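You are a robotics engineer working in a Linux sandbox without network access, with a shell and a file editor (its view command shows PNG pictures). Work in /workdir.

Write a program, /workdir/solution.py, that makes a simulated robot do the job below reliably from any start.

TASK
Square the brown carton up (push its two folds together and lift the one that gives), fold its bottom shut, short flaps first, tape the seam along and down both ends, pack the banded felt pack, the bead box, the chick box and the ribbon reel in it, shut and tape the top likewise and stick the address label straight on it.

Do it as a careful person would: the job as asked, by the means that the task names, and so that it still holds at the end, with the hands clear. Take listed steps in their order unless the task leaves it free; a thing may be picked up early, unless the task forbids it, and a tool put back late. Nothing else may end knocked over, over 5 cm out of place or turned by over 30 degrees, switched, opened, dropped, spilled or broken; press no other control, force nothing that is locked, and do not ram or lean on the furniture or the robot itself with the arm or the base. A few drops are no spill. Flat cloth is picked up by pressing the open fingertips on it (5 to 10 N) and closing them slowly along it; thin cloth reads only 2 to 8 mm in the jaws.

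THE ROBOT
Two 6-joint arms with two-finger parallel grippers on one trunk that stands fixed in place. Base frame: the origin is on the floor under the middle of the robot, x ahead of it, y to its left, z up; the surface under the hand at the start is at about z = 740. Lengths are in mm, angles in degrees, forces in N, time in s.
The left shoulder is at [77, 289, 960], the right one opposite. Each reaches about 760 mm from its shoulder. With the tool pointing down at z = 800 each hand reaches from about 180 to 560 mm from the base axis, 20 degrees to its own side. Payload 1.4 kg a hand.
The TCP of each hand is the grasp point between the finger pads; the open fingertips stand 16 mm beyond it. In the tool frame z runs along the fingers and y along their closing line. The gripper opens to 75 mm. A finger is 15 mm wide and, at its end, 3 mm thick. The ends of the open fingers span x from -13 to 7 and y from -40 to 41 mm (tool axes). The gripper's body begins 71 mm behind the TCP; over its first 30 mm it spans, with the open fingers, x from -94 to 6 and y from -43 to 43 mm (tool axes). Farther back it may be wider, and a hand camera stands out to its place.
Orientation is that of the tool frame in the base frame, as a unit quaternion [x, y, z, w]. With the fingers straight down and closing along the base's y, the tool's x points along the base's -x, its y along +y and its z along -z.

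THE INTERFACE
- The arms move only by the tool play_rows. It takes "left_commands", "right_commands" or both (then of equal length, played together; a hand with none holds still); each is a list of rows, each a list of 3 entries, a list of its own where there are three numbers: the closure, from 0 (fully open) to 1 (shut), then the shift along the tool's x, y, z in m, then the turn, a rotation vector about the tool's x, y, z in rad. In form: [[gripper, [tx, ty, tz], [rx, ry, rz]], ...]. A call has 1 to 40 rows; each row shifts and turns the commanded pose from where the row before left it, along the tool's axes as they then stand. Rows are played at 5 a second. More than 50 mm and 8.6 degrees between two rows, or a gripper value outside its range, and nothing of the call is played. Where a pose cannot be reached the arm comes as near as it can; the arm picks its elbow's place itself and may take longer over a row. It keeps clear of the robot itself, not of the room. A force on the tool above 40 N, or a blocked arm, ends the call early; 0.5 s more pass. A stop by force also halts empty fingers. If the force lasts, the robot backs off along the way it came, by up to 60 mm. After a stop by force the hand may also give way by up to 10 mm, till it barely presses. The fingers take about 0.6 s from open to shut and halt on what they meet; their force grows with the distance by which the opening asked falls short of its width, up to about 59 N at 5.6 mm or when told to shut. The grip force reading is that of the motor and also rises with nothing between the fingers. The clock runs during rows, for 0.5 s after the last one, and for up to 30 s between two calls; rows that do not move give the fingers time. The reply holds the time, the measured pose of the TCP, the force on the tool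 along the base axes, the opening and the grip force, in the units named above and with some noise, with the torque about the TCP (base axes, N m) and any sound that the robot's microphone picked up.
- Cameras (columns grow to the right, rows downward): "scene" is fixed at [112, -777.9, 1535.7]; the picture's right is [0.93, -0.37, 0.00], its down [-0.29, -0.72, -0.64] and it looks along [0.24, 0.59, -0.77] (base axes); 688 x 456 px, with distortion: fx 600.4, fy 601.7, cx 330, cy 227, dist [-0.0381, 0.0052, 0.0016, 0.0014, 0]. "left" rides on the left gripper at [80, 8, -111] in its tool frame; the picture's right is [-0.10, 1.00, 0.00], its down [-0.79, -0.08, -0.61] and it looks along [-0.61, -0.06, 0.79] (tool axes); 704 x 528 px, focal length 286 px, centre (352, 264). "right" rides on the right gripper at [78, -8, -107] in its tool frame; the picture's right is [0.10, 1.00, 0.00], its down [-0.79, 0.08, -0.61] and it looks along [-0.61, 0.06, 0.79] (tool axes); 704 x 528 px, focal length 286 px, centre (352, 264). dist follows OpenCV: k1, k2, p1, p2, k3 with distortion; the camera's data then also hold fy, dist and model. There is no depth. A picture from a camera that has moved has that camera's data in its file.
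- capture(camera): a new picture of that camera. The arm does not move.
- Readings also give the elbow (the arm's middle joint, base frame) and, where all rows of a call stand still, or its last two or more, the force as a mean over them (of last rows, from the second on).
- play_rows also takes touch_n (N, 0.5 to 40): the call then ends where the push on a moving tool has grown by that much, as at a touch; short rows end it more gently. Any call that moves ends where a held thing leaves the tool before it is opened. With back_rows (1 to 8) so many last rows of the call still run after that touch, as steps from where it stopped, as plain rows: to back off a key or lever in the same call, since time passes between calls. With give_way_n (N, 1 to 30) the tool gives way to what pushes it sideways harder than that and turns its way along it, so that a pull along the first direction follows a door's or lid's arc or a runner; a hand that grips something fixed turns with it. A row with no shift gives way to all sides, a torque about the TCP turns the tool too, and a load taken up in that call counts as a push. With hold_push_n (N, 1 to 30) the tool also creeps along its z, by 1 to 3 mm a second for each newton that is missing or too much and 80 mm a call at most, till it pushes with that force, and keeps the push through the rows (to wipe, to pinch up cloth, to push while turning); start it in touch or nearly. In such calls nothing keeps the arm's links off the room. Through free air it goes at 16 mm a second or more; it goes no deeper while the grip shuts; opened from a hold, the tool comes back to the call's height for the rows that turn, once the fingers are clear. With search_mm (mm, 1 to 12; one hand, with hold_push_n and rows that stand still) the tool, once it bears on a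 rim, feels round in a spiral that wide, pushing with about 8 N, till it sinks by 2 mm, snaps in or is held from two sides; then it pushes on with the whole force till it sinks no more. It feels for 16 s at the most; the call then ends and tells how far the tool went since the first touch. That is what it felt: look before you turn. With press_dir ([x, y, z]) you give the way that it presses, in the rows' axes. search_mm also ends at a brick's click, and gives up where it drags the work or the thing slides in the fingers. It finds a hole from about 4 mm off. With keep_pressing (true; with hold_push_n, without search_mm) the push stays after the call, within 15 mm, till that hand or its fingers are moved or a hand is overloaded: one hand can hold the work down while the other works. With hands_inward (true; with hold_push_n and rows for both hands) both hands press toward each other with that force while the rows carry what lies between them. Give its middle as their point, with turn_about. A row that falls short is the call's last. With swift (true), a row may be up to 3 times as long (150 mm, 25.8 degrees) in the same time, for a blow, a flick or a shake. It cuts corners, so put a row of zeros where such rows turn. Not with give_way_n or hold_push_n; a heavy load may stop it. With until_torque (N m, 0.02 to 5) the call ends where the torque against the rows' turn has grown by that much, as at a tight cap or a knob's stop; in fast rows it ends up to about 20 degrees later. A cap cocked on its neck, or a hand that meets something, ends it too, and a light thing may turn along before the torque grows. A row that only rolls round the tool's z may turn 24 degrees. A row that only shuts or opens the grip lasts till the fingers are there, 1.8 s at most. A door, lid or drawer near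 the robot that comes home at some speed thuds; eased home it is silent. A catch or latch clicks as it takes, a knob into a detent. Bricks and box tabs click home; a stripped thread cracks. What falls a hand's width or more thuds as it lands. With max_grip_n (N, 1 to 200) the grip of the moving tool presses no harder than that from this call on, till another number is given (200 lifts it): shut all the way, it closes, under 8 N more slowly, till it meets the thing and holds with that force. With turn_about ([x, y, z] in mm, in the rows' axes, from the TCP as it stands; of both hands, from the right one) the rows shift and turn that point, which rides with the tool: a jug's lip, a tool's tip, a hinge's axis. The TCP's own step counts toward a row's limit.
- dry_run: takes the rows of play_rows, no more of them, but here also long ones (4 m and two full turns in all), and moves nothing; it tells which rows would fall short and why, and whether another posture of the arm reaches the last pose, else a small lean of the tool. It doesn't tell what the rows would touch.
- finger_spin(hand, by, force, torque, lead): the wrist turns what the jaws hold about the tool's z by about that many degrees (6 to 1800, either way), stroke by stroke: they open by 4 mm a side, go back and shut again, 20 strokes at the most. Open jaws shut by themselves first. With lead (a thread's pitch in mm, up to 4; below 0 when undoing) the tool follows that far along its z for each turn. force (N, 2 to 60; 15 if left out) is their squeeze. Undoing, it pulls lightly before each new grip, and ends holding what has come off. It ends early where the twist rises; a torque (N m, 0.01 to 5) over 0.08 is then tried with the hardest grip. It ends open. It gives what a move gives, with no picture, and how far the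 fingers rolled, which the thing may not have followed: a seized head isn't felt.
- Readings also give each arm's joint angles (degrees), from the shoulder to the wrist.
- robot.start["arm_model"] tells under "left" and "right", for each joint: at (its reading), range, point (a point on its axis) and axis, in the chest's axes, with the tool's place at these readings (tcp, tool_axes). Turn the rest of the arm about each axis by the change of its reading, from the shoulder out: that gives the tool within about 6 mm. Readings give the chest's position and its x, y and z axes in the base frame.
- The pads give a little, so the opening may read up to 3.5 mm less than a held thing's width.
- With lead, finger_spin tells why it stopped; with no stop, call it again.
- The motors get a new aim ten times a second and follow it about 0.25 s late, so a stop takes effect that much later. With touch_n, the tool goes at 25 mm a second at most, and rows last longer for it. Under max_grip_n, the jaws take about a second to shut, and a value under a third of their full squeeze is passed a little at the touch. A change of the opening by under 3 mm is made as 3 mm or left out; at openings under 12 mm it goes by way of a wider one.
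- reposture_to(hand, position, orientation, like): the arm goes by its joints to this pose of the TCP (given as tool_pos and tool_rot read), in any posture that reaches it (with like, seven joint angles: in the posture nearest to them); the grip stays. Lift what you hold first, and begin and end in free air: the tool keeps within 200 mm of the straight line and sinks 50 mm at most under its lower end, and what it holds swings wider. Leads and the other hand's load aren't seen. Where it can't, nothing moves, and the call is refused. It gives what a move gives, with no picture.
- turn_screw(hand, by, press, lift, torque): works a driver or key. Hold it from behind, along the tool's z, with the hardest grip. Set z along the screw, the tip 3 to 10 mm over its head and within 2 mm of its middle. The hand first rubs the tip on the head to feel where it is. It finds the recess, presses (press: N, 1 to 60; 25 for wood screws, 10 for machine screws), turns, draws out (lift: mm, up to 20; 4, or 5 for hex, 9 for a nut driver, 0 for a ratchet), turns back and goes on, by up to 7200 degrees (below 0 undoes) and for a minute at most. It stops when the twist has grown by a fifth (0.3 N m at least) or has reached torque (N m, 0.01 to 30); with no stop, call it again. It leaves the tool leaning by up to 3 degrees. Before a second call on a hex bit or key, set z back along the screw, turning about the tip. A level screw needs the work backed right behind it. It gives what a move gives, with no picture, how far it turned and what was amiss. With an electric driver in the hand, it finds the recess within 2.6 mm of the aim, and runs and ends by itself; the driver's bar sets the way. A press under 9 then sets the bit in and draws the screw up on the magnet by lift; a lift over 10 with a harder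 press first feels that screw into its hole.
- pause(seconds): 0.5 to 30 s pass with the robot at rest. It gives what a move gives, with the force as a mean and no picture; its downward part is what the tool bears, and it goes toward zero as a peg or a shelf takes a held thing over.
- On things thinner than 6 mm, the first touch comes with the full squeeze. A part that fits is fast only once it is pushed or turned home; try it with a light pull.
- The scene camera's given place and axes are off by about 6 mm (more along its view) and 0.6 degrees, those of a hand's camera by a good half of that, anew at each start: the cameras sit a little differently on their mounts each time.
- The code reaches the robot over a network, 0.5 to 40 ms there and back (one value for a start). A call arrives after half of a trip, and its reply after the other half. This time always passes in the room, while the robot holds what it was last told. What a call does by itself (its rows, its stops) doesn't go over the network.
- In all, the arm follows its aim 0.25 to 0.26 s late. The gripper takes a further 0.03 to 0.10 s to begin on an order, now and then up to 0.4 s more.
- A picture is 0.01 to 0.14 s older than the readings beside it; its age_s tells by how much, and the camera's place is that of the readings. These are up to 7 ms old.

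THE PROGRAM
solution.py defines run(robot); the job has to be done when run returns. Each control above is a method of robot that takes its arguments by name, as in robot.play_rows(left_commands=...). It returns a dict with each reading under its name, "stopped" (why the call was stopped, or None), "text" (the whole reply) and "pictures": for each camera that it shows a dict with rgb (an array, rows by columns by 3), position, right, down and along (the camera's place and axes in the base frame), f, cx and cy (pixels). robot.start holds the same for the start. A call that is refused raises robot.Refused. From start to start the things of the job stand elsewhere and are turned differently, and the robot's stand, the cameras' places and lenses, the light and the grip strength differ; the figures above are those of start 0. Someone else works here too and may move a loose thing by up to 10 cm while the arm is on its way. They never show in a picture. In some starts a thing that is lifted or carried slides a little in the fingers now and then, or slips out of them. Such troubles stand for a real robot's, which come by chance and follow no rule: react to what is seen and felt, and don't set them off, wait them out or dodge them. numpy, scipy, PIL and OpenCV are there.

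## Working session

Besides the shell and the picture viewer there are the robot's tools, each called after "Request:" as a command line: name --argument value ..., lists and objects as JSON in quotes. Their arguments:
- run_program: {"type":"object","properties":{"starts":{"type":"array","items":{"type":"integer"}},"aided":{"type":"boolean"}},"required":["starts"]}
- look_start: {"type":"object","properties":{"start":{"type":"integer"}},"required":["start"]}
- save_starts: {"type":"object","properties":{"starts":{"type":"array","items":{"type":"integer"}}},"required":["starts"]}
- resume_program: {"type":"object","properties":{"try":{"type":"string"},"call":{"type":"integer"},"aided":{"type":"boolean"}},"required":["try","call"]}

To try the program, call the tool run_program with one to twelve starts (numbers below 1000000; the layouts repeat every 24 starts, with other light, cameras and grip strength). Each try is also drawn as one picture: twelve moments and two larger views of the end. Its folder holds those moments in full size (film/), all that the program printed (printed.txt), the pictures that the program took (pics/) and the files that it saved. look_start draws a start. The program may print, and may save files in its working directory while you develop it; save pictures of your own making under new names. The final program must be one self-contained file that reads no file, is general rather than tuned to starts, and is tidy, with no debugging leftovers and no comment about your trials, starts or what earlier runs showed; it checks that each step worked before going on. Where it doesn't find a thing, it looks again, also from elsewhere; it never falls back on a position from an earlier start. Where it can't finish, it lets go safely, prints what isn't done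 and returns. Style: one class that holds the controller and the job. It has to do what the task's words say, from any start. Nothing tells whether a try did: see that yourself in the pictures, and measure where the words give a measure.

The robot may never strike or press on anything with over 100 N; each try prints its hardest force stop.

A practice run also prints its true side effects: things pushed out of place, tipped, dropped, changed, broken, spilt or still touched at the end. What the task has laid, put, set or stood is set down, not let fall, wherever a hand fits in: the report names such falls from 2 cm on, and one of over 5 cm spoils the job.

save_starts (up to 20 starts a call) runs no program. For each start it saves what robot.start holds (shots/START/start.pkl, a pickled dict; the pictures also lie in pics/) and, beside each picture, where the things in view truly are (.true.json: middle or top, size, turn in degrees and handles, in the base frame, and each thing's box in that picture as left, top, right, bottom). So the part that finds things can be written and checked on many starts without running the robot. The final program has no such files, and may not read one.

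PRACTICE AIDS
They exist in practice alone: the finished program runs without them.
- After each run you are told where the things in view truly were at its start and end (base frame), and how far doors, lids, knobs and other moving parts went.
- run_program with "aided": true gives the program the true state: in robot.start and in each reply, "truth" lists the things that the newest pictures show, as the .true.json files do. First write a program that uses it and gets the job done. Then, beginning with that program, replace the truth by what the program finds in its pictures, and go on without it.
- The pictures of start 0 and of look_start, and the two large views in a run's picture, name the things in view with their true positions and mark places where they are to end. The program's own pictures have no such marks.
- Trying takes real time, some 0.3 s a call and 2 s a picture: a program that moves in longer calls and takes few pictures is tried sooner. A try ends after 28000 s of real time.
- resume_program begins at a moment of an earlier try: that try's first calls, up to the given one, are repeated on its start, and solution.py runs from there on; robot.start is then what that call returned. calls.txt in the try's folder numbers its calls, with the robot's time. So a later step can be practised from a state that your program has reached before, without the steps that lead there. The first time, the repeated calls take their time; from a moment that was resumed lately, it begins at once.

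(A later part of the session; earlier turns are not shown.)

```bash
cd /workdir && cat ed.py && python3 - <<'E'
from ed import *
sub(80,'''        slanted = lean > 0
        tilt, roll, spin, aside = combinations(np.arange(-lean, lean + 1, 4), range(-20, 21, 10) if slanted else (0,), spins(half),
                                               (-1, 0, 1) if slanted and half[0] > half[1] else (0,))
''','''        most = min(lean, 20 if half[2] > 16 else 10)  # more roll would lift one finger over the thing
        tilt, roll, spin, aside = combinations(np.arange(-lean, lean + 1, 4), range(-most, most + 1, 10), spins(half),
                                               (-1, 0, 1) if lean and half[0] > half[1] else (0,))
''')
sub(80,'''            self.follow({hand: way}, [1, 0], mm=20)
            raise Trouble(f"the {name} isn't between the fingers")
''','''            self.miss(hand, name, way)
''','''            self.let_go(hand, way["opening"])
            self.follow({hand: way}, [1, 0], mm=20)
            raise Trouble(f"the fingers missed the {name}")
''','''            self.let_go(hand, way["opening"])
            self.miss(hand, name, way)
''','''    def pick(self, hand, name, lean):''','''    def miss(self, hand, name, way):
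        self.lost.append(name)
        self.follow({hand: way}, [1, 0], mm=20)
        raise Trouble(f"the {name} isn't between the fingers")

    def pick(self, hand, name, lean):''')
cut(60,'    def approach_flaps','    def see_flaps','''    def approach_flaps(self, what, knots, openings, touching=True):
        """Bring both hands to the start of ways whose knots a function gives for each of them."""
        self.bring(self.work, WORK_AZIMUTH)
        return self.approach("carton", lambda: self.plan_both(what, {
            hand: dict(knots=knots(hand), point=TIP, opening=opening, touching=touching) for hand, opening in zip(SIDE, openings)}))

    def backing(self, name, pushes):
        """Knots at which the shut fingertips stand off a wall, just under its flap, or push on it."""
        blocks = self.surroundings("carton") + open_carton(self.box, {name: 0})
        return [press_knot(*on_flap(self.box, name, 0, -9, off=CARD / 2 + gap), force, blocks) for gap, force in pushes]

''')
cut(60,'    def fold_short','    def crease_short','''    def hook_short(self, hands):
        """The hands hook the short flaps and draw them in against each other, or one does while the other backs the carton.

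        A skew carton is pushed near its sharp corners, which squares it as the flaps go in.
        """
        steps = ((-12, 0, 45), (-12, 0, 0), (0, 1, 0), (12, 2, 0), (28, 4, 0), (45, 4.5, 0), (62, 4.5, 0),
                 (80, 4.5, 0), (94, 4.5, 0), (70, 1, 0), (42, 0, 0), (38, 0, 30))

        def knots(hand):
            if hand not in hands:
                return self.backing(hand, [(20, 0), (3, 0), *[(0, force * cos(deg)) for deg, force, _ in steps[2:9]], (5, 0), (15, 0), (25, 0)])
            blocks = self.surroundings("carton") + open_carton(self.box, {"far": -3, "near": -3})
            return [rubbed(hook_knot(self.box, hand, deg, 55, force, blocks, 30, 0.9 * self.bends[0], rise), deg, 0.6 * (2 - len(hands)))
                    for deg, force, rise in steps]

        ways = self.approach_flaps("fold the short flaps", knots, [30 * (hand in hands) for hand in SIDE])
        self.track(ways, range(1, 9), gain=0.5, most=9)
        self.call("pause", seconds=2)
        self.follow(ways, range(9, len(steps)), mm=15)
        self.see_flaps((48, 48, 0, 0))

    def fold_short(self):
        """If one flap has given way alone, it is too weak to push against: later attempts fold them one by one."""
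        for hands in [[hand] for hand in SIDE] if self.attempt > 1 else [SIDE]:
            self.hook_short(hands)

''')
sub(60,'knots, wide, touching=False','knots, (wide, wide), touching=False','"fold the long flaps", knots, 0)','"fold the long flaps", knots, (0, 0))',
'''            name, others = {"left": "far", "right": "near"}[hand], self.surroundings("carton")
            if rests[hand] > rests[OTHER[hand]]:
                blocks = others + open_carton(self.box, {name: 0})
                pushes = [(20, 0), (3, 0), *[(0, force * cos(deg)) for deg, _, force in down[2:]], (5, 0), (15, 0), (25, 0)]
                return [press_knot(*on_flap(self.box, name, 0, -9, off=CARD / 2 + gap), force, blocks) for gap, force in pushes]
            return [fold_knot(self.box, name, deg, radius, force, 0.6 if any(rests.values()) else 0.25,
                              others + open_carton(self.box, dict(zip(FLAPS, (90, 90, max(deg, 0), max(deg, 0))))))
                    for deg, radius, force in down + [(62, 57, 0), (35, 61, 0), (10, 70, 0)]]
''','''            name, others = {"left": "far", "right": "near"}[hand], self.surroundings("carton")
            if rests[hand] > rests[OTHER[hand]]:
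                return self.backing(name, [(20, 0), (3, 0), *[(0, force * cos(deg)) for deg, _, force in down[2:]], (5, 0), (15, 0), (25, 0)])
            return [rubbed(fold_knot(self.box, name, deg, radius, force, others + open_carton(self.box, dict(zip(FLAPS, (90, 90, *[max(deg, 0)] * 2))))),
                           deg, 0.6 if any(rests.values()) else 0.25) for deg, radius, force in down + [(62, 57, 0), (35, 61, 0), (10, 70, 0)]]
''')
cut(20,'def fold_knot','def pinch_knot','''def fold_knot(box, name, deg, radius, force, blocks):
    """A knot at which the shut fingertips push a flap from above."""
    axes = ATTITUDES[ATTITUDES[:, 2, 2] < -cos(55)]
    return {**press_knot(*on_flap(box, name, deg, radius), force, blocks, axes), "dislike": 5 * (1 + axes[:, 2, 2])}


def rubbed(knot, deg, share):
    """The same knot, with a share of its push on a flap added toward the flap's crease, which holds the carton down."""
    force = knot["force"]
    return {**knot, "force": force + share * (force[2] * force * (1 - Z) / max(np.linalg.norm(force), 1e-6) - Z * np.linalg.norm(force) * cos(deg) ** 2)}


''')
E
python3 - <<'E'
import sys; sys.path.insert(0,'/workdir')
from dev import *
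out=X
for deg in (-6,0,20,60,88):
    n=cos(deg)*out+sin(deg)*Z; F=5; f=-F*n
    old=f+0.6*F*cos(deg)*(sin(deg)*out-cos(deg)*Z)
    print(old, rubbed({'force':f},deg,0.6)['force'])
E
```

```text
def sub(f,*pairs):
    f='/workdir/src/'+[n for n in sorted(__import__('os').listdir('/workdir/src')) if n.startswith(str(f))][0] if isinstance(f,int) else f
    s=open(f).read()
    for a,b in zip(pairs[::2],pairs[1::2]):
        assert a in s,(f,a); s=s.replace(a,b)
    open(f,'w').write(s)
def cut(f,a,b,new):
    f='/workdir/src/'+[n for n in sorted(__import__('os').listdir('/workdir/src')) if n.startswith(str(f))][0] if isinstance(f,int) else f
    s=open(f).read(); i=s.index(a); j=s.index(b,i+1) if b else len(s); open(f,'w').write(s[:i]+new+s[j:])
[-5.28447701 -0.         -2.44457908] [-5.28447701 -0.         -2.44457908]
[-5.  0. -3.] [-5.  0. -3.]
[-3.73428169  0.         -4.35916738] [-3.73428169  0.         -4.35916738]
[-1.20096189  0.         -5.08012702] [-1.20096189  0.         -5.08012702]
[-0.06986277  0.         -5.00060806] [-0.06986277  0.         -5.00060806]
```

```bash
cd /workdir && python3 - <<'E'
from ed import *
cut(20,'def rubbed','def pinch_knot','''def rubbed(knot, box, name, deg, share):
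    """The same knot, with a share of its push on a flap added toward the flap's crease, which holds the carton down."""
    toward = sin(deg) * crease(box, name)[1] - cos(deg) * Z
    return {**knot, "force": knot["force"] + share * cos(deg) * np.linalg.norm(knot["force"]) * toward}


''')
sub(60,'''            return [rubbed(hook_knot(self.box, hand, deg, 55, force, blocks, 30, 0.9 * self.bends[0], rise), deg, 0.6 * (2 - len(hands)))
                    for deg, force, rise in steps]
''','''            return [rubbed(hook_knot(self.box, hand, deg, 55, force, blocks, 30, 0.9 * self.bends[0], rise),
                           self.box, hand, deg, 0.6 if len(hands) == 1 else 0) for deg, force, rise in steps]
''','''            return [rubbed(fold_knot(self.box, name, deg, radius, force, others + open_carton(self.box, dict(zip(FLAPS, (90, 90, *[max(deg, 0)] * 2))))),
                           deg, 0.6 if any(rests.values()) else 0.25) for deg, radius, force in down + [(62, 57, 0), (35, 61, 0), (10, 70, 0)]]
''','''            return [rubbed(fold_knot(self.box, name, deg, radius, force,
                                     others + open_carton(self.box, dict(zip(FLAPS, (90, 90, max(deg, 0), max(deg, 0)))))),
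                           self.box, name, deg, 0.6 if any(rests.values()) else 0.25)
                    for deg, radius, force in down + [(62, 57, 0), (35, 61, 0), (10, 70, 0)]]
''')
E
cat > solution.py <<'E'
import sys; sys.path.insert(0,'/workdir')
from x3 import *
@guarded
def run(robot):
    g=Dev(robot,None,at=1) if robot else Blind(5)
    go(g,0,4)
    loud(g); f=g.follow
    def follow(W,ks,*a,**kw):
        f(W,ks,*a,**kw); c,B=g.true_box()
        g.say(list(ks),*[h+f0(g.box[1].T@(g.pose(h,None,TIP)[0]-g.pose(h,W[h]['q'][list(ks)[-1]],TIP)[0]))+f0(g.box[1].T@g.push(h,TIP)) for h in W])
    g.follow=follow
    g.attempt=2
    for h in ('right','left'):
        g.hook_short([h]); g.say('bends',f0(g.bends))
    g.follow=f; g.attempt=0
    go(g,4,6)
E
export OMP_NUM_THREADS=1; python3 -c "
import solution; solution.run(None)" | tail -50; ls runs/142_start210/state | sort -n | tail -3; grep -n "== step" runs/142_start2{10,12,13}/log.txt; cat runs/141_start204/printed.txt | cut -c1-300; cat runs/141_start202/printed.txt | cut -c1-300;  cat runs/141_start208/printed.txt | cut -c1-300; cat src/27_goods.py | tail -10
```

```text
 38  52.4 == step 0 find the things cpu 2
 47  67.7 == step 1 turn the tape gun to the hand cpu 1
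 89 146.7 == step 2 square the carton up cpu 9
101 169.6 == step 3 stand it bottom up cpu 1
   left cost 0.3 margin 17 z [0.76 -0.61 -0.21] [0.76 -0.61 -0.21] x [0.56 0.79 -0.26] [0.56 0.79 -0.26] steps [0 0 0 0 0 0 0 0 0 0 0]
   right cost 4.1 margin 18 z [0.31 0.39 -0.87] [0.22 0.27 -0.94] x [-0.55 -0.67 -0.50] [-0.59 -0.73 -0.34] steps [10 0 0 0 0 0 0 0 0 0 0]
103 178.0 [1] left[0 -0 0][-0 -0 0] right[0 0 0][-0 -0 -0]
104 179.1 [2] left[1 -1 2][-0 -0 0] right[-7 -2 -3][0 -0 -0]
105 180.0 [3] left[2 -1 4][-0 -0 0] right[-9 -3 -5][0 0 -0]
106 181.1 [4] left[3 -2 6][-0 -0 0] right[-12 -6 -10][0 0 -0]
107 181.8 [5] left[1 -1 2][-0 -0 0] right[-2 -4 -7][0 0 0]
108 182.7 [6] left[-1 1 -2][-0 -0 0] right[4 -1 -3][-0 -0 0]
109 183.6 [7] left[-3 1 -4][-0 -0 0] right[6 0 -1][0 0 0]
110 184.5 [8] left[-3 2 -5][-0 -0 0] right[6 1 0][-0 -0 0]
112 186.2 [9, 10, 11] left[0 -0 0][-0 -0 0] right[-0 -0 0][-0 0 -0]
   left cost 4.2 margin 26 z [0.11 -0.62 -0.78] [0.11 -0.62 -0.78] x [-0.93 0.22 -0.31] [-0.93 0.22 -0.31] steps []
   right cost 1.8 margin 16 z [0.25 0.36 -0.90] [0.25 0.36 -0.90] x [-0.86 -0.34 -0.38] [-0.86 -0.34 -0.38] steps []
115 192.1 bends [0 48 48 0 0 0 0 0 0]
   left cost 3.4 margin 17 z [0.08 -0.51 -0.86] [-0.01 -0.43 -0.90] x [0.70 0.64 -0.31] [0.66 0.67 -0.33] steps [8 0 0 0 0 0 0 0 0 0 0]
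   right cost 4.2 margin 19 z [0.11 0.90 -0.42] [0.11 0.90 -0.42] x [-0.83 0.32 0.46] [-0.83 0.32 0.46] steps [0 0 0 0 0 0 0 0 0 0 0]
117 198.9 [1] left[0 0 0][0 -0 -0] right[0 0 0][-0 -0 -0]
118 200.0 [2] left[5 0 0][-0 0 0] right[-3 0 0][-0 -0 0]
119 200.9 [3] left[5 1 -2][-0 0 0] right[-5 1 0][-0 -0 -0]
120 201.8 [4] left[2 2 -9][-0 0 0] right[-8 1 0][-0 -0 -0]
121 202.7 [5] left[-6 1 -10][0 -0 0] right[-3 0 0][-0 -0 0]
122 203.6 [6] left[-9 1 -8][-0 0 0] right[2 -0 -0][-0 0 -0]
123 204.5 [7] left[-9 0 -6][0 -0 -0] right[6 -1 -0][-0 0 -0]
124 205.4 [8] left[-8 0 -4][0 -0 0] right[7 -1 -0][-0 0 -0]
126 207.1 [9, 10, 11] left[0 0 0][0 -0 0] right[0 -0 0][-0 0 -0]
   left cost 4.2 margin 26 z [0.11 -0.62 -0.78] [0.11 -0.62 -0.78] x [-0.93 0.22 -0.31] [-0.93 0.22 -0.31] steps []
   right cost 1.8 margin 16 z [0.25 0.36 -0.90] [0.25 0.36 -0.90] x [-0.86 -0.34 -0.38] [-0.86 -0.34 -0.38] steps []
129 211.6 bends [0 48 48 0 0 0 0 0 0]
129 211.6 == step 4 fold the bottom's short flaps cpu 0
   left cost 12.3 margin 8 z [0.11 -0.09 -0.99] [-0.00 0.00 -1.00] x [-0.63 -0.78 -0.00] [-0.63 -0.78 -0.00] steps [0 8 0 0 0]
   right cost 10.9 margin 13 z [0.17 0.21 -0.96] [-0.00 -0.00 -1.00] x [-0.60 -0.75 -0.28] [-0.63 -0.78 0.00] steps [8 0 0 8 0]
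   left cost 4.1 margin 28 z [0.11 -0.62 -0.78] [0.11 -0.62 -0.78] x [-0.93 0.22 -0.31] [-0.93 0.22 -0.31] steps []
   right cost 1.7 margin 17 z [0.25 0.36 -0.90] [0.25 0.36 -0.90] x [-0.86 -0.34 -0.38] [-0.86 -0.34 -0.38] steps []
142 227.8 == step 5 crease the bottom's short flaps cpu 3
203.pk
204.pk
205.pk
runs/142_start210/log.txt:2: 38  57.8 == step 0 find the things cpu 18
runs/142_start210/log.txt:3: 38  57.8 == step 1 turn the tape gun to the hand cpu 0
runs/142_start210/log.txt:21: 91 180.2 == step 2 square the carton up cpu 9
runs/142_start210/log.txt:27:104 207.1 == step 3 stand it bottom up cpu 2
runs/142_start210/log.txt:44:129 232.1 == step 4 fold the bottom's short flaps cpu 4
runs/142_start210/log.txt:60:152 275.8 == step 5 crease the bottom's short flaps cpu 4
runs/142_start210/log.txt:82:187 316.6 == step 6 fold the bottom's long flaps cpu 3
runs/142_start212/log.txt:2: 38  56.5 == step 0 find the things cpu 17
runs/142_start212/log.txt:7: 50  86.0 == step 1 turn the tape gun to the hand cpu 2
runs/142_start212/log.txt:46:122 230.9 == step 2 square the carton up cpu 13
runs/142_start212/log.txt:57:135 257.6 == step 3 stand it bottom up cpu 2
runs/142_start212/log.txt:61:151 285.6 == step 4 fold the bottom's short flaps cpu 4
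runs/142_start212/log.txt:65:166 328.9 == step 5 crease the bottom's short flaps cpu 4
runs/142_start212/log.txt:69:188 370.9 == step 6 fold the bottom's long flaps cpu 3
runs/142_start212/log.txt:82:258 495.9 == step 7 tape the bottom cpu 4
runs/142_start213/log.txt:2: 38  57.8 == step 0 find the things cpu 19
runs/142_start213/log.txt:7: 50  89.9 == step 1 turn the tape gun to the hand cpu 2
runs/142_start213/log.txt:29:104 197.2 == step 2 square the carton up cpu 11
runs/142_start213/log.txt:36:117 225.8 == step 3 stand it bottom up cpu 2
runs/142_start213/log.txt:40:134 255.0 == step 4 fold the bottom's short flaps cpu 4
runs/142_start213/log.txt:44:149 297.9 == step 5 crease the bottom's short flaps cpu 4
runs/142_start213/log.txt:48:175 343.0 == step 6 fold the bottom's long flaps cpu 3
runs/142_start213/log.txt:60:245 468.9 == step 7 tape the bottom cpu 4
Trouble while trying to tape the bottom: the tape didn't come all the way.
Trouble while trying to take the tape gun: the gun has slipped out of the fingers.
Trouble while trying to stick the label on: the right hand finds no way to press the label on.
Trouble while trying to stick the label on: the label doesn't show on the carton.
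Trouble while trying to stick the label on: the label doesn't show on the carton.
Trouble while trying to stick the label on: the label doesn't show on the carton.
Trouble while trying to stick the label on: the label doesn't show on the carton.
Trouble while trying to stick the label on: the label doesn't show on the carton.
Giving up: Stuck('6 attempts to stick the label on have failed'). Not done: stick the label on; take the hands away.
Trouble while trying to tape the bottom: the gun has slipped out of the fingers.
Trouble while trying to turn the tape gun to the hand: the fingers missed the tape gun's handle.
Trouble while trying to turn the tape gun to the hand: the fingers missed the tape gun's handle.
Trouble while trying to tape the bottom: an arm was stopped at its work.
Trouble while trying to tape the bottom: an arm was stopped at its work.
Trouble while trying to tape the bottom: an arm was stopped at its work.
Trouble while trying to tape the bottom: the tape gun ran off the seam.
Giving up: Refused('the controller broke the call off; the robot may have moved'). Not done: stick the label on; take the hands away.
Trouble while trying to tape the bottom: the gun has slipped out of the fingers.
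Trouble while trying to turn the tape gun to the hand: the gun can't be found as it should be.
Trouble while trying to turn the tape gun to the hand: the gun can't be found as it should be.
Trouble while trying to turn the tape gun to the hand: the gun can't be found as it should be.
Trouble while trying to turn the tape gun to the hand: the gun can't be found as it should be.
Trouble while trying to turn the tape gun to the hand: the gun can't be found as it should be.
Trouble while trying to turn the tape gun to the hand: the gun can't be found as it should be.
Giving up: Stuck('6 attempts to turn the tape gun to the hand have failed'). Not done: tape the bottom; lay the carton down; stand it top up; pack the felt pack; pack the bead box; pack the chick box; pack the ribbon reel; choose a place for the packed carton; fold the top's short flaps; crease the 

# The label: how far the fingertips reach on to it, how much its free part droops, and its place on the carton.
PINCH, DROOP, LABEL_SPOT = 14.0, 13.0, vec(0, -28, HALF_HEIGHT + CARD / 2)
LABEL_BALLS = np.array([(x, y, z, 22) for x in (-25, 25) for y, z in ((0, 40), (-12, 95), (12, 95))], float)


def label_knot(label, grips, pitch, place, blocks):
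    """A knot at which the fingertips hold the label by its faces, at a place in its level axes; the jaws slope down."""
    centre, axes = label
    return dict(place=centre + apply(axes, place), axes=axes @ turn(X, -pitch) @ grips, blocks=blocks)
```

```bash
cd /workdir && cat > solution.py <<'E'
import sys; sys.path.insert(0,'/workdir')
from x3 import *
@guarded
def run(robot):
    g=Dev(robot,None,at=(142,104,210)); g.keep=False
    f=g.follow
    def follow(W,ks,*a,**kw):
        f(W,ks,*a,**kw)
        g.say(list(ks),*[h+f0(g.box[1].T@(g.pose(h,None,TIP)[0]-g.pose(h,W[h]['q'][list(ks)[-1]],TIP)[0]))+f0(g.box[1].T@g.push(h,TIP)) for h in W])
        if list(ks)[-1] in (4,6,8): g.snap('left'); g.show()
    g.follow=follow
    g.attempt=2
    for h in ('right','left'):
        g.hook_short([h]); g.say('bends',f0(g.bends))
E
cat > /tmp/l1.py <<'E'
import sys; sys.path.insert(0,'/workdir')
from x3 import *
g=Blind(12); g.say=lambda *a:0
go(g,0,20); import copy
st={k:copy.deepcopy(v) for k,v in g.__dict__.items() if not callable(v)}
pickle.dump(st,open('/tmp/l1.pk','wb'))
print(f0(g.box[0]),g.work,{n:f0(p) for n,p in g.places.items()})
g.take_label()
(_, grip), pitch = g.held["left"], vec(30, 38)
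for x in (385,405,425,445):
  for y in (-150,-120,-90):
    r=[]
    for az in (130,137,144,151,158):
        g.expect(stand(x,y,az,740+48+3.5),SHUT,SHUT)
        ld=g.load['left']; w=g.plan("left", g.lay_knots(grip, pitch), TIP, 0, PARKED, rigid=True, touching=True)
        if not w: r.append(' L- '); continue
        g.load['left']=NO_LOAD; g.opening['left']=0
        d=g.plan_dabs((50, 38, 26, 14), 22, w['q'][5]); g.load['left']=ld
        r.append('%4.0f'%d['cost'] if d else ' D- ')
    print(x,y,*r)
E
(export OMP_NUM_THREADS=1; python3 /tmp/l1.py > /tmp/l1.out 2>&1 &)
```

```text
(no output)
```

Request:
resume_program --try "142_start210" --call 104 --aided true

```text
start 210: the program ran to its end; ended at 269 s after 38 calls; force stops 0; side effects: none; picture: runs/143_start210/film.png
truly, at the start (base frame, mm): brown carton middle [377.0, -207.0, 742.0], turned -84.0 degrees; banded felt pack middle [361.0, 54.0, 753.0], turned -86.0 degrees; brown carton inside top [335.0, -211.0, 818.0], turned -84.0 degrees; bead box middle [220.0, 243.0, 754.0], turned 93.0 degrees; chick box middle [263.0, 48.0, 757.0], turned 44.0 degrees; ribbon reel middle [311.0, 202.0, 752.0], turned 116.0 degrees; address label middle [516.0, 98.0, 815.0], turned -104.0 degrees; brown carton left bottom flap middle [291.0, -180.0, 748.0], turned to 0.0 degrees (shut 90.0, open 0.0); brown carton left wall middle [373.0, -172.0, 748.0], turned to 2.0 degrees (shut 90.0, open 0.0); brown carton front bottom flap middle [291.0, -216.0, 742.0], turned to 0.0 degrees (shut 90.0, open 0.0); brown carton left top flap middle [455.0, -164.0, 748.0], turned to 0.0 degrees (shut 90.0, open 0.0); brown carton front top flap middle [462.0, -199.0, 742.0], turned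 to 0.0 degrees (shut 90.0, open 0.0); brown carton back bottom flap middle [305.0, -365.0, 751.0], turned to 0.0 degrees (shut 90.0, open 0.0); brown carton back wall middle [391.0, -356.0, 751.0], turned to 178.0 degrees (shut 90.0, open 0.0); brown carton right bottom flap middle [313.0, -399.0, 744.0], turned to -0.0 degrees (shut 90.0, open 0.0); brown carton right wall middle [395.0, -391.0, 744.0], turned to 2.0 degrees (shut 90.0, open 0.0)
truly, at the end (base frame, mm): brown carton middle [366.0, -157.0, 864.0], turned -41.0 degrees; banded felt pack middle [454.0, 245.0, 753.0], turned 30.0 degrees; bead box middle [220.0, 243.0, 754.0], turned 93.0 degrees; chick box middle [263.0, 48.0, 757.0], turned 44.0 degrees; ribbon reel middle [311.0, 202.0, 752.0], turned 116.0 degrees; address label middle [516.0, 98.0, 815.0], turned -104.0 degrees; brown carton back bottom flap middle [469.0, -40.0, 950.0], turned to -3.3 degrees (shut 90.0, open 0.0); brown carton front bottom flap middle [366.0, -157.0, 950.0], turned to -0.0 degrees (shut 90.0, open 0.0); brown carton left bottom flap middle [355.0, -46.0, 932.0], turned to 51.5 degrees (shut 90.0, open 0.0); brown carton right bottom flap middle [481.0, -155.0, 936.0], turned to 44.1 degrees (shut 90.0, open 0.0); brown carton back wall middle [467.0, -42.0, 864.0], turned to 90.6 degrees (shut 90.0, open 0.0); brown carton left wall middle [332.0, -26.0, 864.0], turned to 89.4 degrees (shut 90.0, open 0.0); brown carton right wall middle [501.0, -173.0, 864.0], turned to 89.4 degrees (shut 90.0, open 0.0); brown carton back top flap middle [467.0, -43.0, 778.0], turned to 1.5 degrees (shut 90.0, open 0.0); brown carton left top flap middle [332.0, -26.0, 782.0], turned to -0.0 degrees (shut 90.0, open 0.0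); brown carton front top flap middle [366.0, -157.0, 778.0], turned to 1.0 degrees (shut 90.0, open 0.0)
truly, parts that move: brown carton left bottom flap turns from 90 (shut) to 0 (open) degrees: 0 at the start, 0 to 93.8 on the way, 51.5 at the end; brown carton left wall turns from 90 (shut) to 0 (open) degrees: 2 at the start, 2 to 135 on the way, 89.4 at the end; brown carton front bottom flap turns from 90 (shut) to 0 (open) degrees: 0 at the start, 0 to 0 on the way, -0 at the end; brown carton left top flap turns from 90 (shut) to 0 (open) degrees: 0 at the start, 0 to 0 on the way, -0 at the end; brown carton front top flap turns from 90 (shut) to 0 (open) degrees: 0 at the start, 0 to 1.6 on the way, 1 at the end; brown carton back bottom flap turns from 90 (shut) to 0 (open) degrees: 0 at the start, -18.4 to 0.3 on the way, -3.3 at the end; brown carton back wall turns from 90 (shut) to 0 (open) degrees: 178 at the start, 45 to 178 on the way, 90.6 at the end; brown carton right bottom flap turns from 90 (shut) to 0 (open) degrees: -0 at the start, -0 to 81.6 on the way, 44.1 at the end
```

```bash
cd /workdir; cat runs/143*/log.txt; cat /tmp/l1.out
```

```text
107 216.2    fit carton 2 x1 0.96 [423 -92 -0 4 -1 -0 -3 5 0 -0 -0 -1] d [-0 0 -0]
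108 218.5 [1] left[-1 -2 -1][1 0 -1] right[-1 3 1][0 -0 -0]
109 219.7 [2] left[0 -2 -0][1 0 -0] right[-1 -0 -6][-1 -0 1]
110 220.6 [3] left[1 -2 -0][2 0 -0] right[3 1 -3][-2 -0 1]
111 221.9 [4] left[1 -1 0][2 0 0] right[9 -2 -4][-4 -1 -0]
112 221.9 BOX [414 -102 864] az139  bbf:-3 ftf:1 rbf:16 rw:90
113 223.1 [5] left[1 -1 -0][1 0 1] right[10 -1 -1][-5 -0 -1]
114 224.1 [6] left[1 -1 -0][-0 0 1] right[7 -1 1][-4 0 -2]
115 224.1 BOX [415 -101 864] az139  bbf:-3 btf:1 ftf:1 rbf:49 rw:90
116 225.3 [7] left[-1 1 -1][-1 0 0] right[3 -0 3][-4 0 -3]
117 226.2 [8] left[-1 1 -1][-1 0 0] right[0 -0 4][-3 1 -4]
118 226.2 BOX [414 -100 864] az139  bbf:-3 btf:1 ftf:1 rbf:82 rw:89
120 230.7 [9, 10, 11] left[1 -1 -4][-4 -1 1] right[-2 3 1][-0 -0 -0]
123 238.0    fit carton 2 x1 0.85 [419 -91 -1 3 49 52 2 4 -0 -0 2 2] d [-4 1 -1]
123 238.0    fit carton 2 x11 0.85 [419 -91 -2 3 49 53 3 4 -0 -0 1 2] d [-5 1 -2]
123 238.0    fit carton 2 x1 0.93 [419 -92 -1 4 3 2 1 5 -0 -0 2 2] d [-4 1 -1]
123 238.0 BOX [412 -96 864] az139  bbf:-3 btf:1 rbf:44 rw:87
          skew 3
123 238.0 bends [4 3 2 1 5 -0 -0 2 2]
126 248.2    fit carton 2 x1 0.95 [419 -90 0 3 8 -0 -2 2 -1 -1 2 2] d [-0 1 0]
127 250.5 [1] left[-1 -1 1][-0 -0 -0] right[-1 0 0][-1 -3 -1]
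128 251.4 [2] left[0 -0 -0][1 -0 -1] right[-3 1 0][-1 -4 -1]
129 252.3 [3] left[-4 -1 -2][2 0 -2] right[-3 1 1][-3 -5 -1]
130 253.7 [4] left[-9 -1 -4][4 0 -4] right[-4 1 4][-3 -3 -1]
131 253.7 BOX [412 -96 864] az139  bbf:-3 ftf:1 lbf:19 rbf:44 rw:87
132 254.8 [5] left[-6 -2 -5][3 1 -4] right[-2 0 4][-2 -2 -1]
133 255.8 [6] left[-7 -2 -3][3 1 -5] right[-1 1 4][-1 -4 -1]
134 255.8 BOX [412 -97 864] az139  bbf:-3 ftf:1 lbf:56 rbf:44 rw:88
135 257.0 [7] left[-4 -1 -4][3 1 -4] right[2 0 1][-1 -4 -1]
136 258.0 [8] left[-3 -0 -3][2 1 -4] right[5 -0 -2][-1 -3 -1]
137 258.0 BOX [416 -99 864] az139  bbf:-3 btf:2 ftf:1 lbf:94 rbf:44 rw:89
139 262.5 [9, 10, 11] left[-0 -1 -6][-1 0 2] right[-2 3 3][-1 -4 -0]
142 268.8    fit carton 2 x1 0.94 [423 -93 0 1 48 51 2 3 -1 -0 2 2] d [4 -1 0]
142 268.8 BOX [416 -99 864] az139  bbf:-3 btf:2 ftf:1 lbf:52 rbf:44 rw:89
142 268.8 bends [1 48 51 2 3 -1 -0 2 2]
[435 -145 793] [ 435. -145.] {'flat carton': '[350 -240 -96]', 'gun': '[545 -677 12]', 'feeder': '[506 31 -89]', 'ribbon reel': '[370 -40 -20]', 'felt pack': '[370 -40 -45]', 'bead box': '[370 -40 -45]', 'chick box': '[370 -40 -45]'}
385 -150    3    3    4    4    4
385 -120    3    3    3    4    5
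385 -90    3    3    3    4    5
405 -150    3    3    4    6    9
405 -120    3    3    4    6    9
405 -90    3    3    4    6    8
425 -150    3    6   11   51  D- 
425 -120    3    6   11   45  D- 
425 -90    3    6    9   40  D- 
445 -150    8   47  D-   D-   D- 
445 -120    8   43  D-   D-   D- 
445 -90    7   38  D-   D-   D- 
```

```bash
cd /workdir && cat > /tmp/l2.py <<'E'
import sys; sys.path.insert(0,'/workdir')
from x3 import *
g=Blind(12); g.say=lambda *a:0
g.__dict__.update(pickle.load(open('/tmp/l1.pk','rb')))
g.expect(stand(406,-118,144,740+48+3.5),SHUT,SHUT)
g.take_label()
(_, grip), pitch = g.held["left"], vec(30, 38)
print(f2(grip))
if len(sys.argv)>1:
  for x,y,az in ((445,-120,144),(425,-120,158)):
    g.expect(stand(x,y,az,740+48+3.5),SHUT,SHUT)
    ld=g.load['left']; w=g.plan("left", g.lay_knots(grip, pitch), TIP, 0, PARKED, rigid=True, touching=True)
    g.load['left']=NO_LOAD; g.opening['left']=0; old=g.plan; explain(g)
    d=g.plan_dabs((50, 14), 22, w['q'][5]); g.load['left']=ld; g.plan=old
  sys.exit()
for x in (385,405,425,445,465):
  for y in (-150,-90):
    r=[]
    for az in (130,137,144,151,158):
        g.expect(stand(x,y,az,740+48+3.5),SHUT,SHUT)
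        ld=g.load['left']; w=g.plan("left", g.lay_knots(grip, pitch), TIP, 0, PARKED, rigid=True, touching=True)
        if not w: r.append(' L- '); continue
        g.load['left']=NO_LOAD; g.opening['left']=0
        d=g.plan_dabs((50, 38, 26, 14), 22, w['q'][5]); g.load['left']=ld
        r.append('%4.0f'%d['cost'] if d else ' D- ')
    print(x,y,*r)
E
export OMP_NUM_THREADS=1; python3 /tmp/l2.py 1; grep -n "label\|ARMS_APART =" src/10_geometry.py | head; grep -n "ARMS_APART" src/10_geometry.py; sed -n '/def bring/,/^$/p' src/50_turn.py
```

```text
[-0.77 0.00 0.64 0.64 0.00 0.77 0.00 1.00 0.00]
1:"""Square up a flat carton, tape its bottom, pack it, tape its top and label it.
30:ARMS_APART = 30.0
30:ARMS_APART = 30.0
    def bring(self, place, azimuth):
        """Bring the carton toward a place unless it is near enough; where the hands found no way it has to be nearer."""
        for _ in range(4):
            centre, axes = self.box
            distance, swing = np.linalg.norm(place - centre[:2]), (azimuth - arctan(axes[1, 0], axes[0, 0]) + 90) % 180 - 90
            far, askew = distance / 28, abs(swing) / 10
            if max(far, askew) > (0.4 if self.cramped else 1):
                moves = [partial(self.shift, centre[:2] + share * (place - centre[:2]), share * swing) for share in (1, 0.5)]
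                pushes = [partial(self.nudge, place)] * int(far > 1) + [partial(self.swivel, place, swing)] * int(askew > 0.4)
                with suppress(NoWay):
                    first_way(lambda move: move(), moves + (pushes if far > askew else pushes[::-1]))
```

```bash
cd /workdir && export OMP_NUM_THREADS=1; python3 /tmp/l2.py; sed -i 's/^g.expect(stand(406/#&/' /tmp/l2.py; python3 /tmp/l2.py 1 | head -24
```

```text
[-0.77 0.00 0.64 0.64 0.00 0.77 0.00 1.00 0.00]
385 -150    4    4    4    4    4
385 -90    4    4    4    4    4
405 -150    4    4    4    4    7
405 -90    4    4    4    4    6
425 -150    4    4    9   16   28
425 -90    4    4    7   15   23
445 -150    6   17   42  D-   D- 
445 -90    5   16   34  D-   D- 
465 -150   43  D-   D-   D-   D- 
465 -90   24  D-   D-   D-   D- 
[-0.94 0.00 0.34 0.34 0.00 0.94 0.00 1.00 0.00]
 no way right
   knot 0 reach 13 free 12 apart 6 rigid 6 margin 42 gap 25 arms 89 [23 23 95 46 114 57]
   knot 1 reach 14 free 11 apart 2 rigid 2 margin 50 gap 25 arms 56 [23 26 100 38 114 57]
   knot 2 reach 14 free 11 apart 2 rigid 2 margin 50 gap 25 arms 52 [23 26 101 36 114 57]
   knot 3 reach 14 free 11 apart 2 rigid 2 margin 50 gap 25 arms 56 [23 26 100 38 114 57]
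   knot 4 reach 18 free 16 apart 2 rigid 0 margin 49 gap 25 arms 47 [28 23 105 39 116 62]
   knot 5 reach 18 free 16 apart 2 rigid 0 margin 49 gap 25 arms 48 [28 23 105 38 116 62]
   knot 6 reach 18 free 16 apart 2 rigid 0 margin 49 gap 25 arms 47 [28 23 105 39 116 62]
   knot 7 reach 17 free 16 apart 4 rigid 0 margin 41 gap 25 arms 58 [28 20 99 47 116 62]
 no way right
   knot 0 reach 8 free 8 apart 5 rigid 5 margin 50 gap 25 arms 89 [23 18 102 38 110 42]
   knot 1 reach 9 free 7 apart 2 rigid 2 margin 58 gap 25 arms 56 [23 22 107 30 110 42]
   knot 2 reach 9 free 7 apart 2 rigid 2 margin 57 gap 25 arms 52 [23 22 108 28 110 42]
   knot 3 reach 9 free 7 apart 2 rigid 2 margin 58 gap 25 arms 56 [23 22 107 30 110 42]
   knot 4 reach 11 free 10 apart 3 rigid 0 margin 58 gap 25 arms 47 [27 17 113 30 111 47]
   knot 5 reach 11 free 10 apart 3 rigid 0 margin 58 gap 25 arms 48 [27 18 114 28 111 47]
   knot 6 reach 11 free 10 apart 3 rigid 0 margin 58 gap 25 arms 47 [27 17 113 30 111 47]
   knot 7 reach 9 free 9 apart 4 rigid 0 margin 50 gap 25 arms 58 [27 14 108 38 111 47]
```

```bash
cd /workdir && python3 - <<'E'
from ed import *
sub(27,'LABEL_BALLS =','DABS = (50, 38, 26, 14, 2, -10, -22, -34, -44, -52)  # from its free end to the held one\nLABEL_BALLS =')
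sub(85,'''        lean, side = combinations(range(-30, 31, 5), (1, -1))
        tool = axes @ turn(X, lean) @ frame(-Z, times(side, Y))
''','''        lean, side, swivel = combinations(range(-30, 31, 5), (1, -1), range(-45, 46, 15) if opening < 30 else (-8, 0, 8))
        tool = axes @ turn(Z, swivel) @ turn(X, lean) @ frame(-Z, times(side, Y))
''','dislike=np.abs(lean) / 100)','dislike=np.abs(lean) / 100 + np.abs(swivel) / 40)')
cut(85,'    def dab(self','    def see_label','''    def plan_pin(self, beside):
        """As many of the first dabs as the right hand has room for beside the left one: their number and their way."""
        for count in (4, 3, 2, 1):
            way = self.plan_dabs(DABS[:count], 22, beside)
            if way and (way["cost"] < 25 or count <= 2):
                return count, way
        raise NoWay("the right hand finds no way to hold the label down")

    def dab(self, spots, opening):
        way = self.plan_dabs(spots, opening, self.angles("left"))
        if way is None:
            raise NoWay("the right hand finds no way to press the label on")
        self.arrive({"right": way})
        self.follow({"right": way}, range(1, len(way["q"])))

    def stick_label(self):
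        """Lay the label on the carton; the right hand holds it down while the left one lets go, and presses it all over."""
        (_, grip), pitch = self.held["left"], vec(30, 38)
        ways = self.approach("carton", lambda: {"left": self.plan(
            "left", self.lay_knots(grip, pitch), TIP, 0, PARKED, rigid=True, touching=True)})
        self.settle("left", ways["left"]["q"][1])
        self.follow(ways, range(2, 6), mm=5)
        self.load["left"] = NO_LOAD
        count, way = self.plan_pin(self.angles("left"))
        self.arrive({"right": way})
        self.follow({"right": way}, range(1, len(way["q"]) - 2))
        self.let_go("left", 14)
        self.follow(ways, [6, 7], mm=5)
        self.follow({"right": way}, [-2, -1])
        self.locate("carton")
        self.park("left")
        self.dab(DABS[count:], 22)
        self.dab(np.linspace(-51, 51, 9), 58)

''')
sub(85,'''        ways = self.approach("feeder", lambda: {hand: way and {**way, "opening": STROKE} for hand, way in planner().items()})
''','''        ways = self.approach("feeder", lambda: {hand: way and {**way, "opening": STROKE} for hand, way in planner().items()})
        self.plan_pin(ways["left"]["q"][-3])
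''','''            if not self.held["left"]:
                self.take_label()
''','''            if not self.held["left"]:
                if self.cramped:
                    self.bring(LABEL_WORK, WORK_AZIMUTH)
                self.take_label()
''')
sub(20,'''on its bottom, on its top, and as they pack it.
FLAT_PLACE, SLIDE = vec(400, -130, -90), 65.0
''','''on its label, on its bottom, on its top, and as they pack it.
FLAT_PLACE, SLIDE, LABEL_WORK = vec(400, -130, -90), 65.0, vec(400, -130)
''')
sub(30,'''        reply = getattr(self.robot, name)(**arguments)
        self.reading''','''        try:
            reply = getattr(self.robot, name)(**arguments)
        except self.robot.Refused as refusal:
            if name == "play_rows":
                self.call("pause", seconds=0.5)
                self.set_commands()
            raise Trouble(f"a call was refused ({refusal})") from refusal
        self.reading''','with suppress(self.robot.Refused):','with suppress(Trouble):',
'''            self.aim = {hand: self.angles(hand) for hand in SIDE}
            self.set_commands()
''','''            self.set_commands()
''','''        for hand in SIDE:
            aim = self.rest(hand, self.angles(hand))
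            position''','''        self.aim = {hand: self.angles(hand) for hand in SIDE}
        for hand in SIDE:
            aim = self.rest(hand, self.angles(hand))
            position''','self.last_seen, self.lost, self.attempt, self.cramped = (None, None), [], 0, False','self.last_seen, self.lost, self.attempt, self.cramped, self.leaning = (None, None), [], 0, False, False')
sub(35,'''        The carton may be as it is expected to be, or still as it was last seen.
''','''        The carton may be as it is expected to be, or still as it was last seen. A gun that matches ill from all round leans.
''','''(GOOD_MATCH - (leeway if "carton" in name else 0.1))''' if 0 else '''GOOD_MATCH - (leeway if "carton" in name else 0.1))
''','''GOOD_MATCH - (leeway if "carton" in name else 0.1 + 4 * leeway))
                self.leaning = score < GOOD_MATCH - 0.15 if name == "gun" else self.leaning
''')
sub(70,'''        if not planner(self.places["gun"]):
            return self.draw_clear("gun", planner)''','''        if self.leaning or not planner(self.places["gun"]):
            return self.draw_clear("gun", planner)''','''        way = self.plan_take(self.places["gun"])
        return bool(way) and''','''        way = self.plan_take(self.places["gun"])
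        return bool(way) and not self.leaning and''')
sub(80,'''        self.follow(self.approach(name, planner), range(1, 7))
''','''        self.lost.append(name)
        self.follow((self.begin if name == "gun" and self.leaning else self.approach)(name, planner), range(1, 7))
        self.lost.remove(name)
''')
E
grep -n "self.set_commands" src/*.py; cat > /tmp/l3.py <<'E'
import sys; sys.path.insert(0,'/workdir')
from x3 import *
g=Blind(12); g.say=lambda *a:0
g.__dict__.update(pickle.load(open('/tmp/l1.pk','rb')))
g.take_label()
(_, grip), pitch = g.held["left"], vec(30, 38)
for x in (385,425,445,465):
  for y in (-150,-90):
    r=[]
    for az in (130,137,144,151,158):
        g.expect(stand(x,y,az,740+48+3.5),SHUT,SHUT)
        ld=g.load['left']; w=g.plan("left", g.lay_knots(grip, pitch), TIP, 0, PARKED, rigid=True, touching=True)
        if not w: r.append(' L- '); continue
        g.load['left']=NO_LOAD; g.opening['left']=0
        try: n,d=g.plan_pin(w['q'][5]); r.append('%d:%3.0f'%(n,d['cost']))
        except NoWay: r.append(' D- ')
        g.load['left']=ld
        r[-1]+='/%s%s'%('+' if g.plan_dabs(DABS[2:],22,PARKED) else '-','+' if g.plan_dabs(np.linspace(-51,51,9),58,PARKED) else '-')
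    print(x,y,*r)
E
export OMP_NUM_THREADS=1; python3 /tmp/l3.py & python3 /tmp/m1.py 12 3; wait; cat off.py
```

```text
src/30_control.py:213:                self.set_commands()
src/30_control.py:244:            self.set_commands()
src/90_job.py:33:        self.set_commands()
385 -150 4:  3/++ 4:  3/++ 4:  4/++ 4:  4/++ 4:  4/++
385 -90 4:  3/++ 4:  3/++ 4:  3/++ 4:  4/++ 4:  5/++
425 -150 4:  3/++ 4:  6/++ 4: 11/++ 4: 15/++ 4: 22/++
425 -90 4:  3/++ 4:  6/++ 4:  9/++ 4: 15/++ 4: 19/++
445 -150 4:  8/++ 4: 14/++ 4: 17/++ 4: 22/++ 4: 24/++
445 -90 4:  7/++ 4: 13/++ 4: 16/++ 4: 22/++ 4: 24/++
465 -150 4: 15/++ 4: 22/++ 3: 15/++ 3: 18/++ 3: 18/++
465 -90 4: 15/++ 4: 18/++ 4: 24/++ 3: 18/++ 3: 18/++
12 OK W [ 435. -145.] flat[443 -227 -99] bead[245 175 -90] ribbon[485 175 0] flat[350 -240 -96] felt[370 -40 -45] bead[370 -40 -45] chick[370 -40 -45] ribbon[370 -40 -20] t 891 cpu 62
Trouble while trying to crease the bottom's short flaps: the hands find no way to crease the short flaps.
3 OK W [ 435. -145.] flat[408 -252 -178] chick[485 220 -90] flat[403 -218 -133] flat[370 -215 -90] felt[370 -40 -20] bead[370 -70 5] chick[370 -40 -20] t 899 cpu 60
"offline views of a run without logs"
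import sys,json; sys.path.insert(0,'/workdir')
from x3 import *
def offline(run,start):
    "Packer with the survey of that run's own pictures; returns it and a loader"
    import pickle as pk
    r=pk.load(open('/workdir/shots/1/start.pkl','rb')); g=Packer(Mock(r)); mount={}
    for f in glob.glob('/workdir/runs/142_start210/v0[0-4]*.pkl'):
        v=pk.load(open(f,'rb')); w=View(v['hand'],v['q'],v['pic'],1); mount[v['hand']]=w.mount
    D='/workdir/runs/%03d_start%d/pics/'%(run,start)
    def pic(name):
        p={k:(np.array(x) if isinstance(x,list) else x) for k,x in json.load(open(D+name+'.json')).items()}; p['rgb']=cv2.imread(D+name+'.png')[...,::-1]; return p
    def load(name):
        hand=name.split('_')[1]; p=pic(name); tool=frame(p['along'],p['right'])@mount[hand][1].T; pos=p['position']-tool@mount[hand][0]
        g.reading={**g.reading,hand+'_tool_pos':pos,hand+'_tool_rot':Rotation.from_matrix(tool).as_quat(),hand+'_joint angles':list(np.insert(inverse(hand,pos,tool),2,0))}
        g.call=lambda n,camera:{'pictures':{camera:p}}
        return g.view(hand)
    names=sorted((os.path.basename(f)[:-4] for f in glob.glob(D+'*.png') if '000_' not in f),key=lambda n:int(n.split('_')[0]))
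    return g,load,names
```

```bash
cd /workdir && python3 - <<'E'
from ed import *
sub(85,'''        count, way = self.plan_pin(self.angles("left"))
''','''        count, way = self.plan_pin(self.angles("left"))
        self.lose("left")
''')
E
cat > /tmp/ends.py <<'E'
import sys,glob,cv2,numpy as np,os
run=sys.argv[1]; rows=[]
for k in sys.argv[2:]:
    D='/workdir/runs/%s_start%s/'%(run,k)
    P=sorted([f for f in glob.glob(D+'pics/*.png')],key=lambda f:int(os.path.basename(f).split('_')[0]))[-2:]
    I=[cv2.imread(f)[60:460,120:600] for f in P]
    im=np.hstack(I); cv2.putText(im,k,(5,25),0,.9,(0,0,255),2); rows.append(im)
if len(rows)%2: rows.append(rows[0]*0)
cv2.imwrite('/workdir/v/o.png',np.vstack([np.hstack(rows[i:i+2]) for i in range(0,len(rows),2)]))
E
python3 /tmp/ends.py 141 200 201 203 205 207 209 211; cat src/*.py > solution.py; python3 -m pyflakes solution.py 2>/dev/null | head; python3 -c "import solution"
```

```text
(no output)
```

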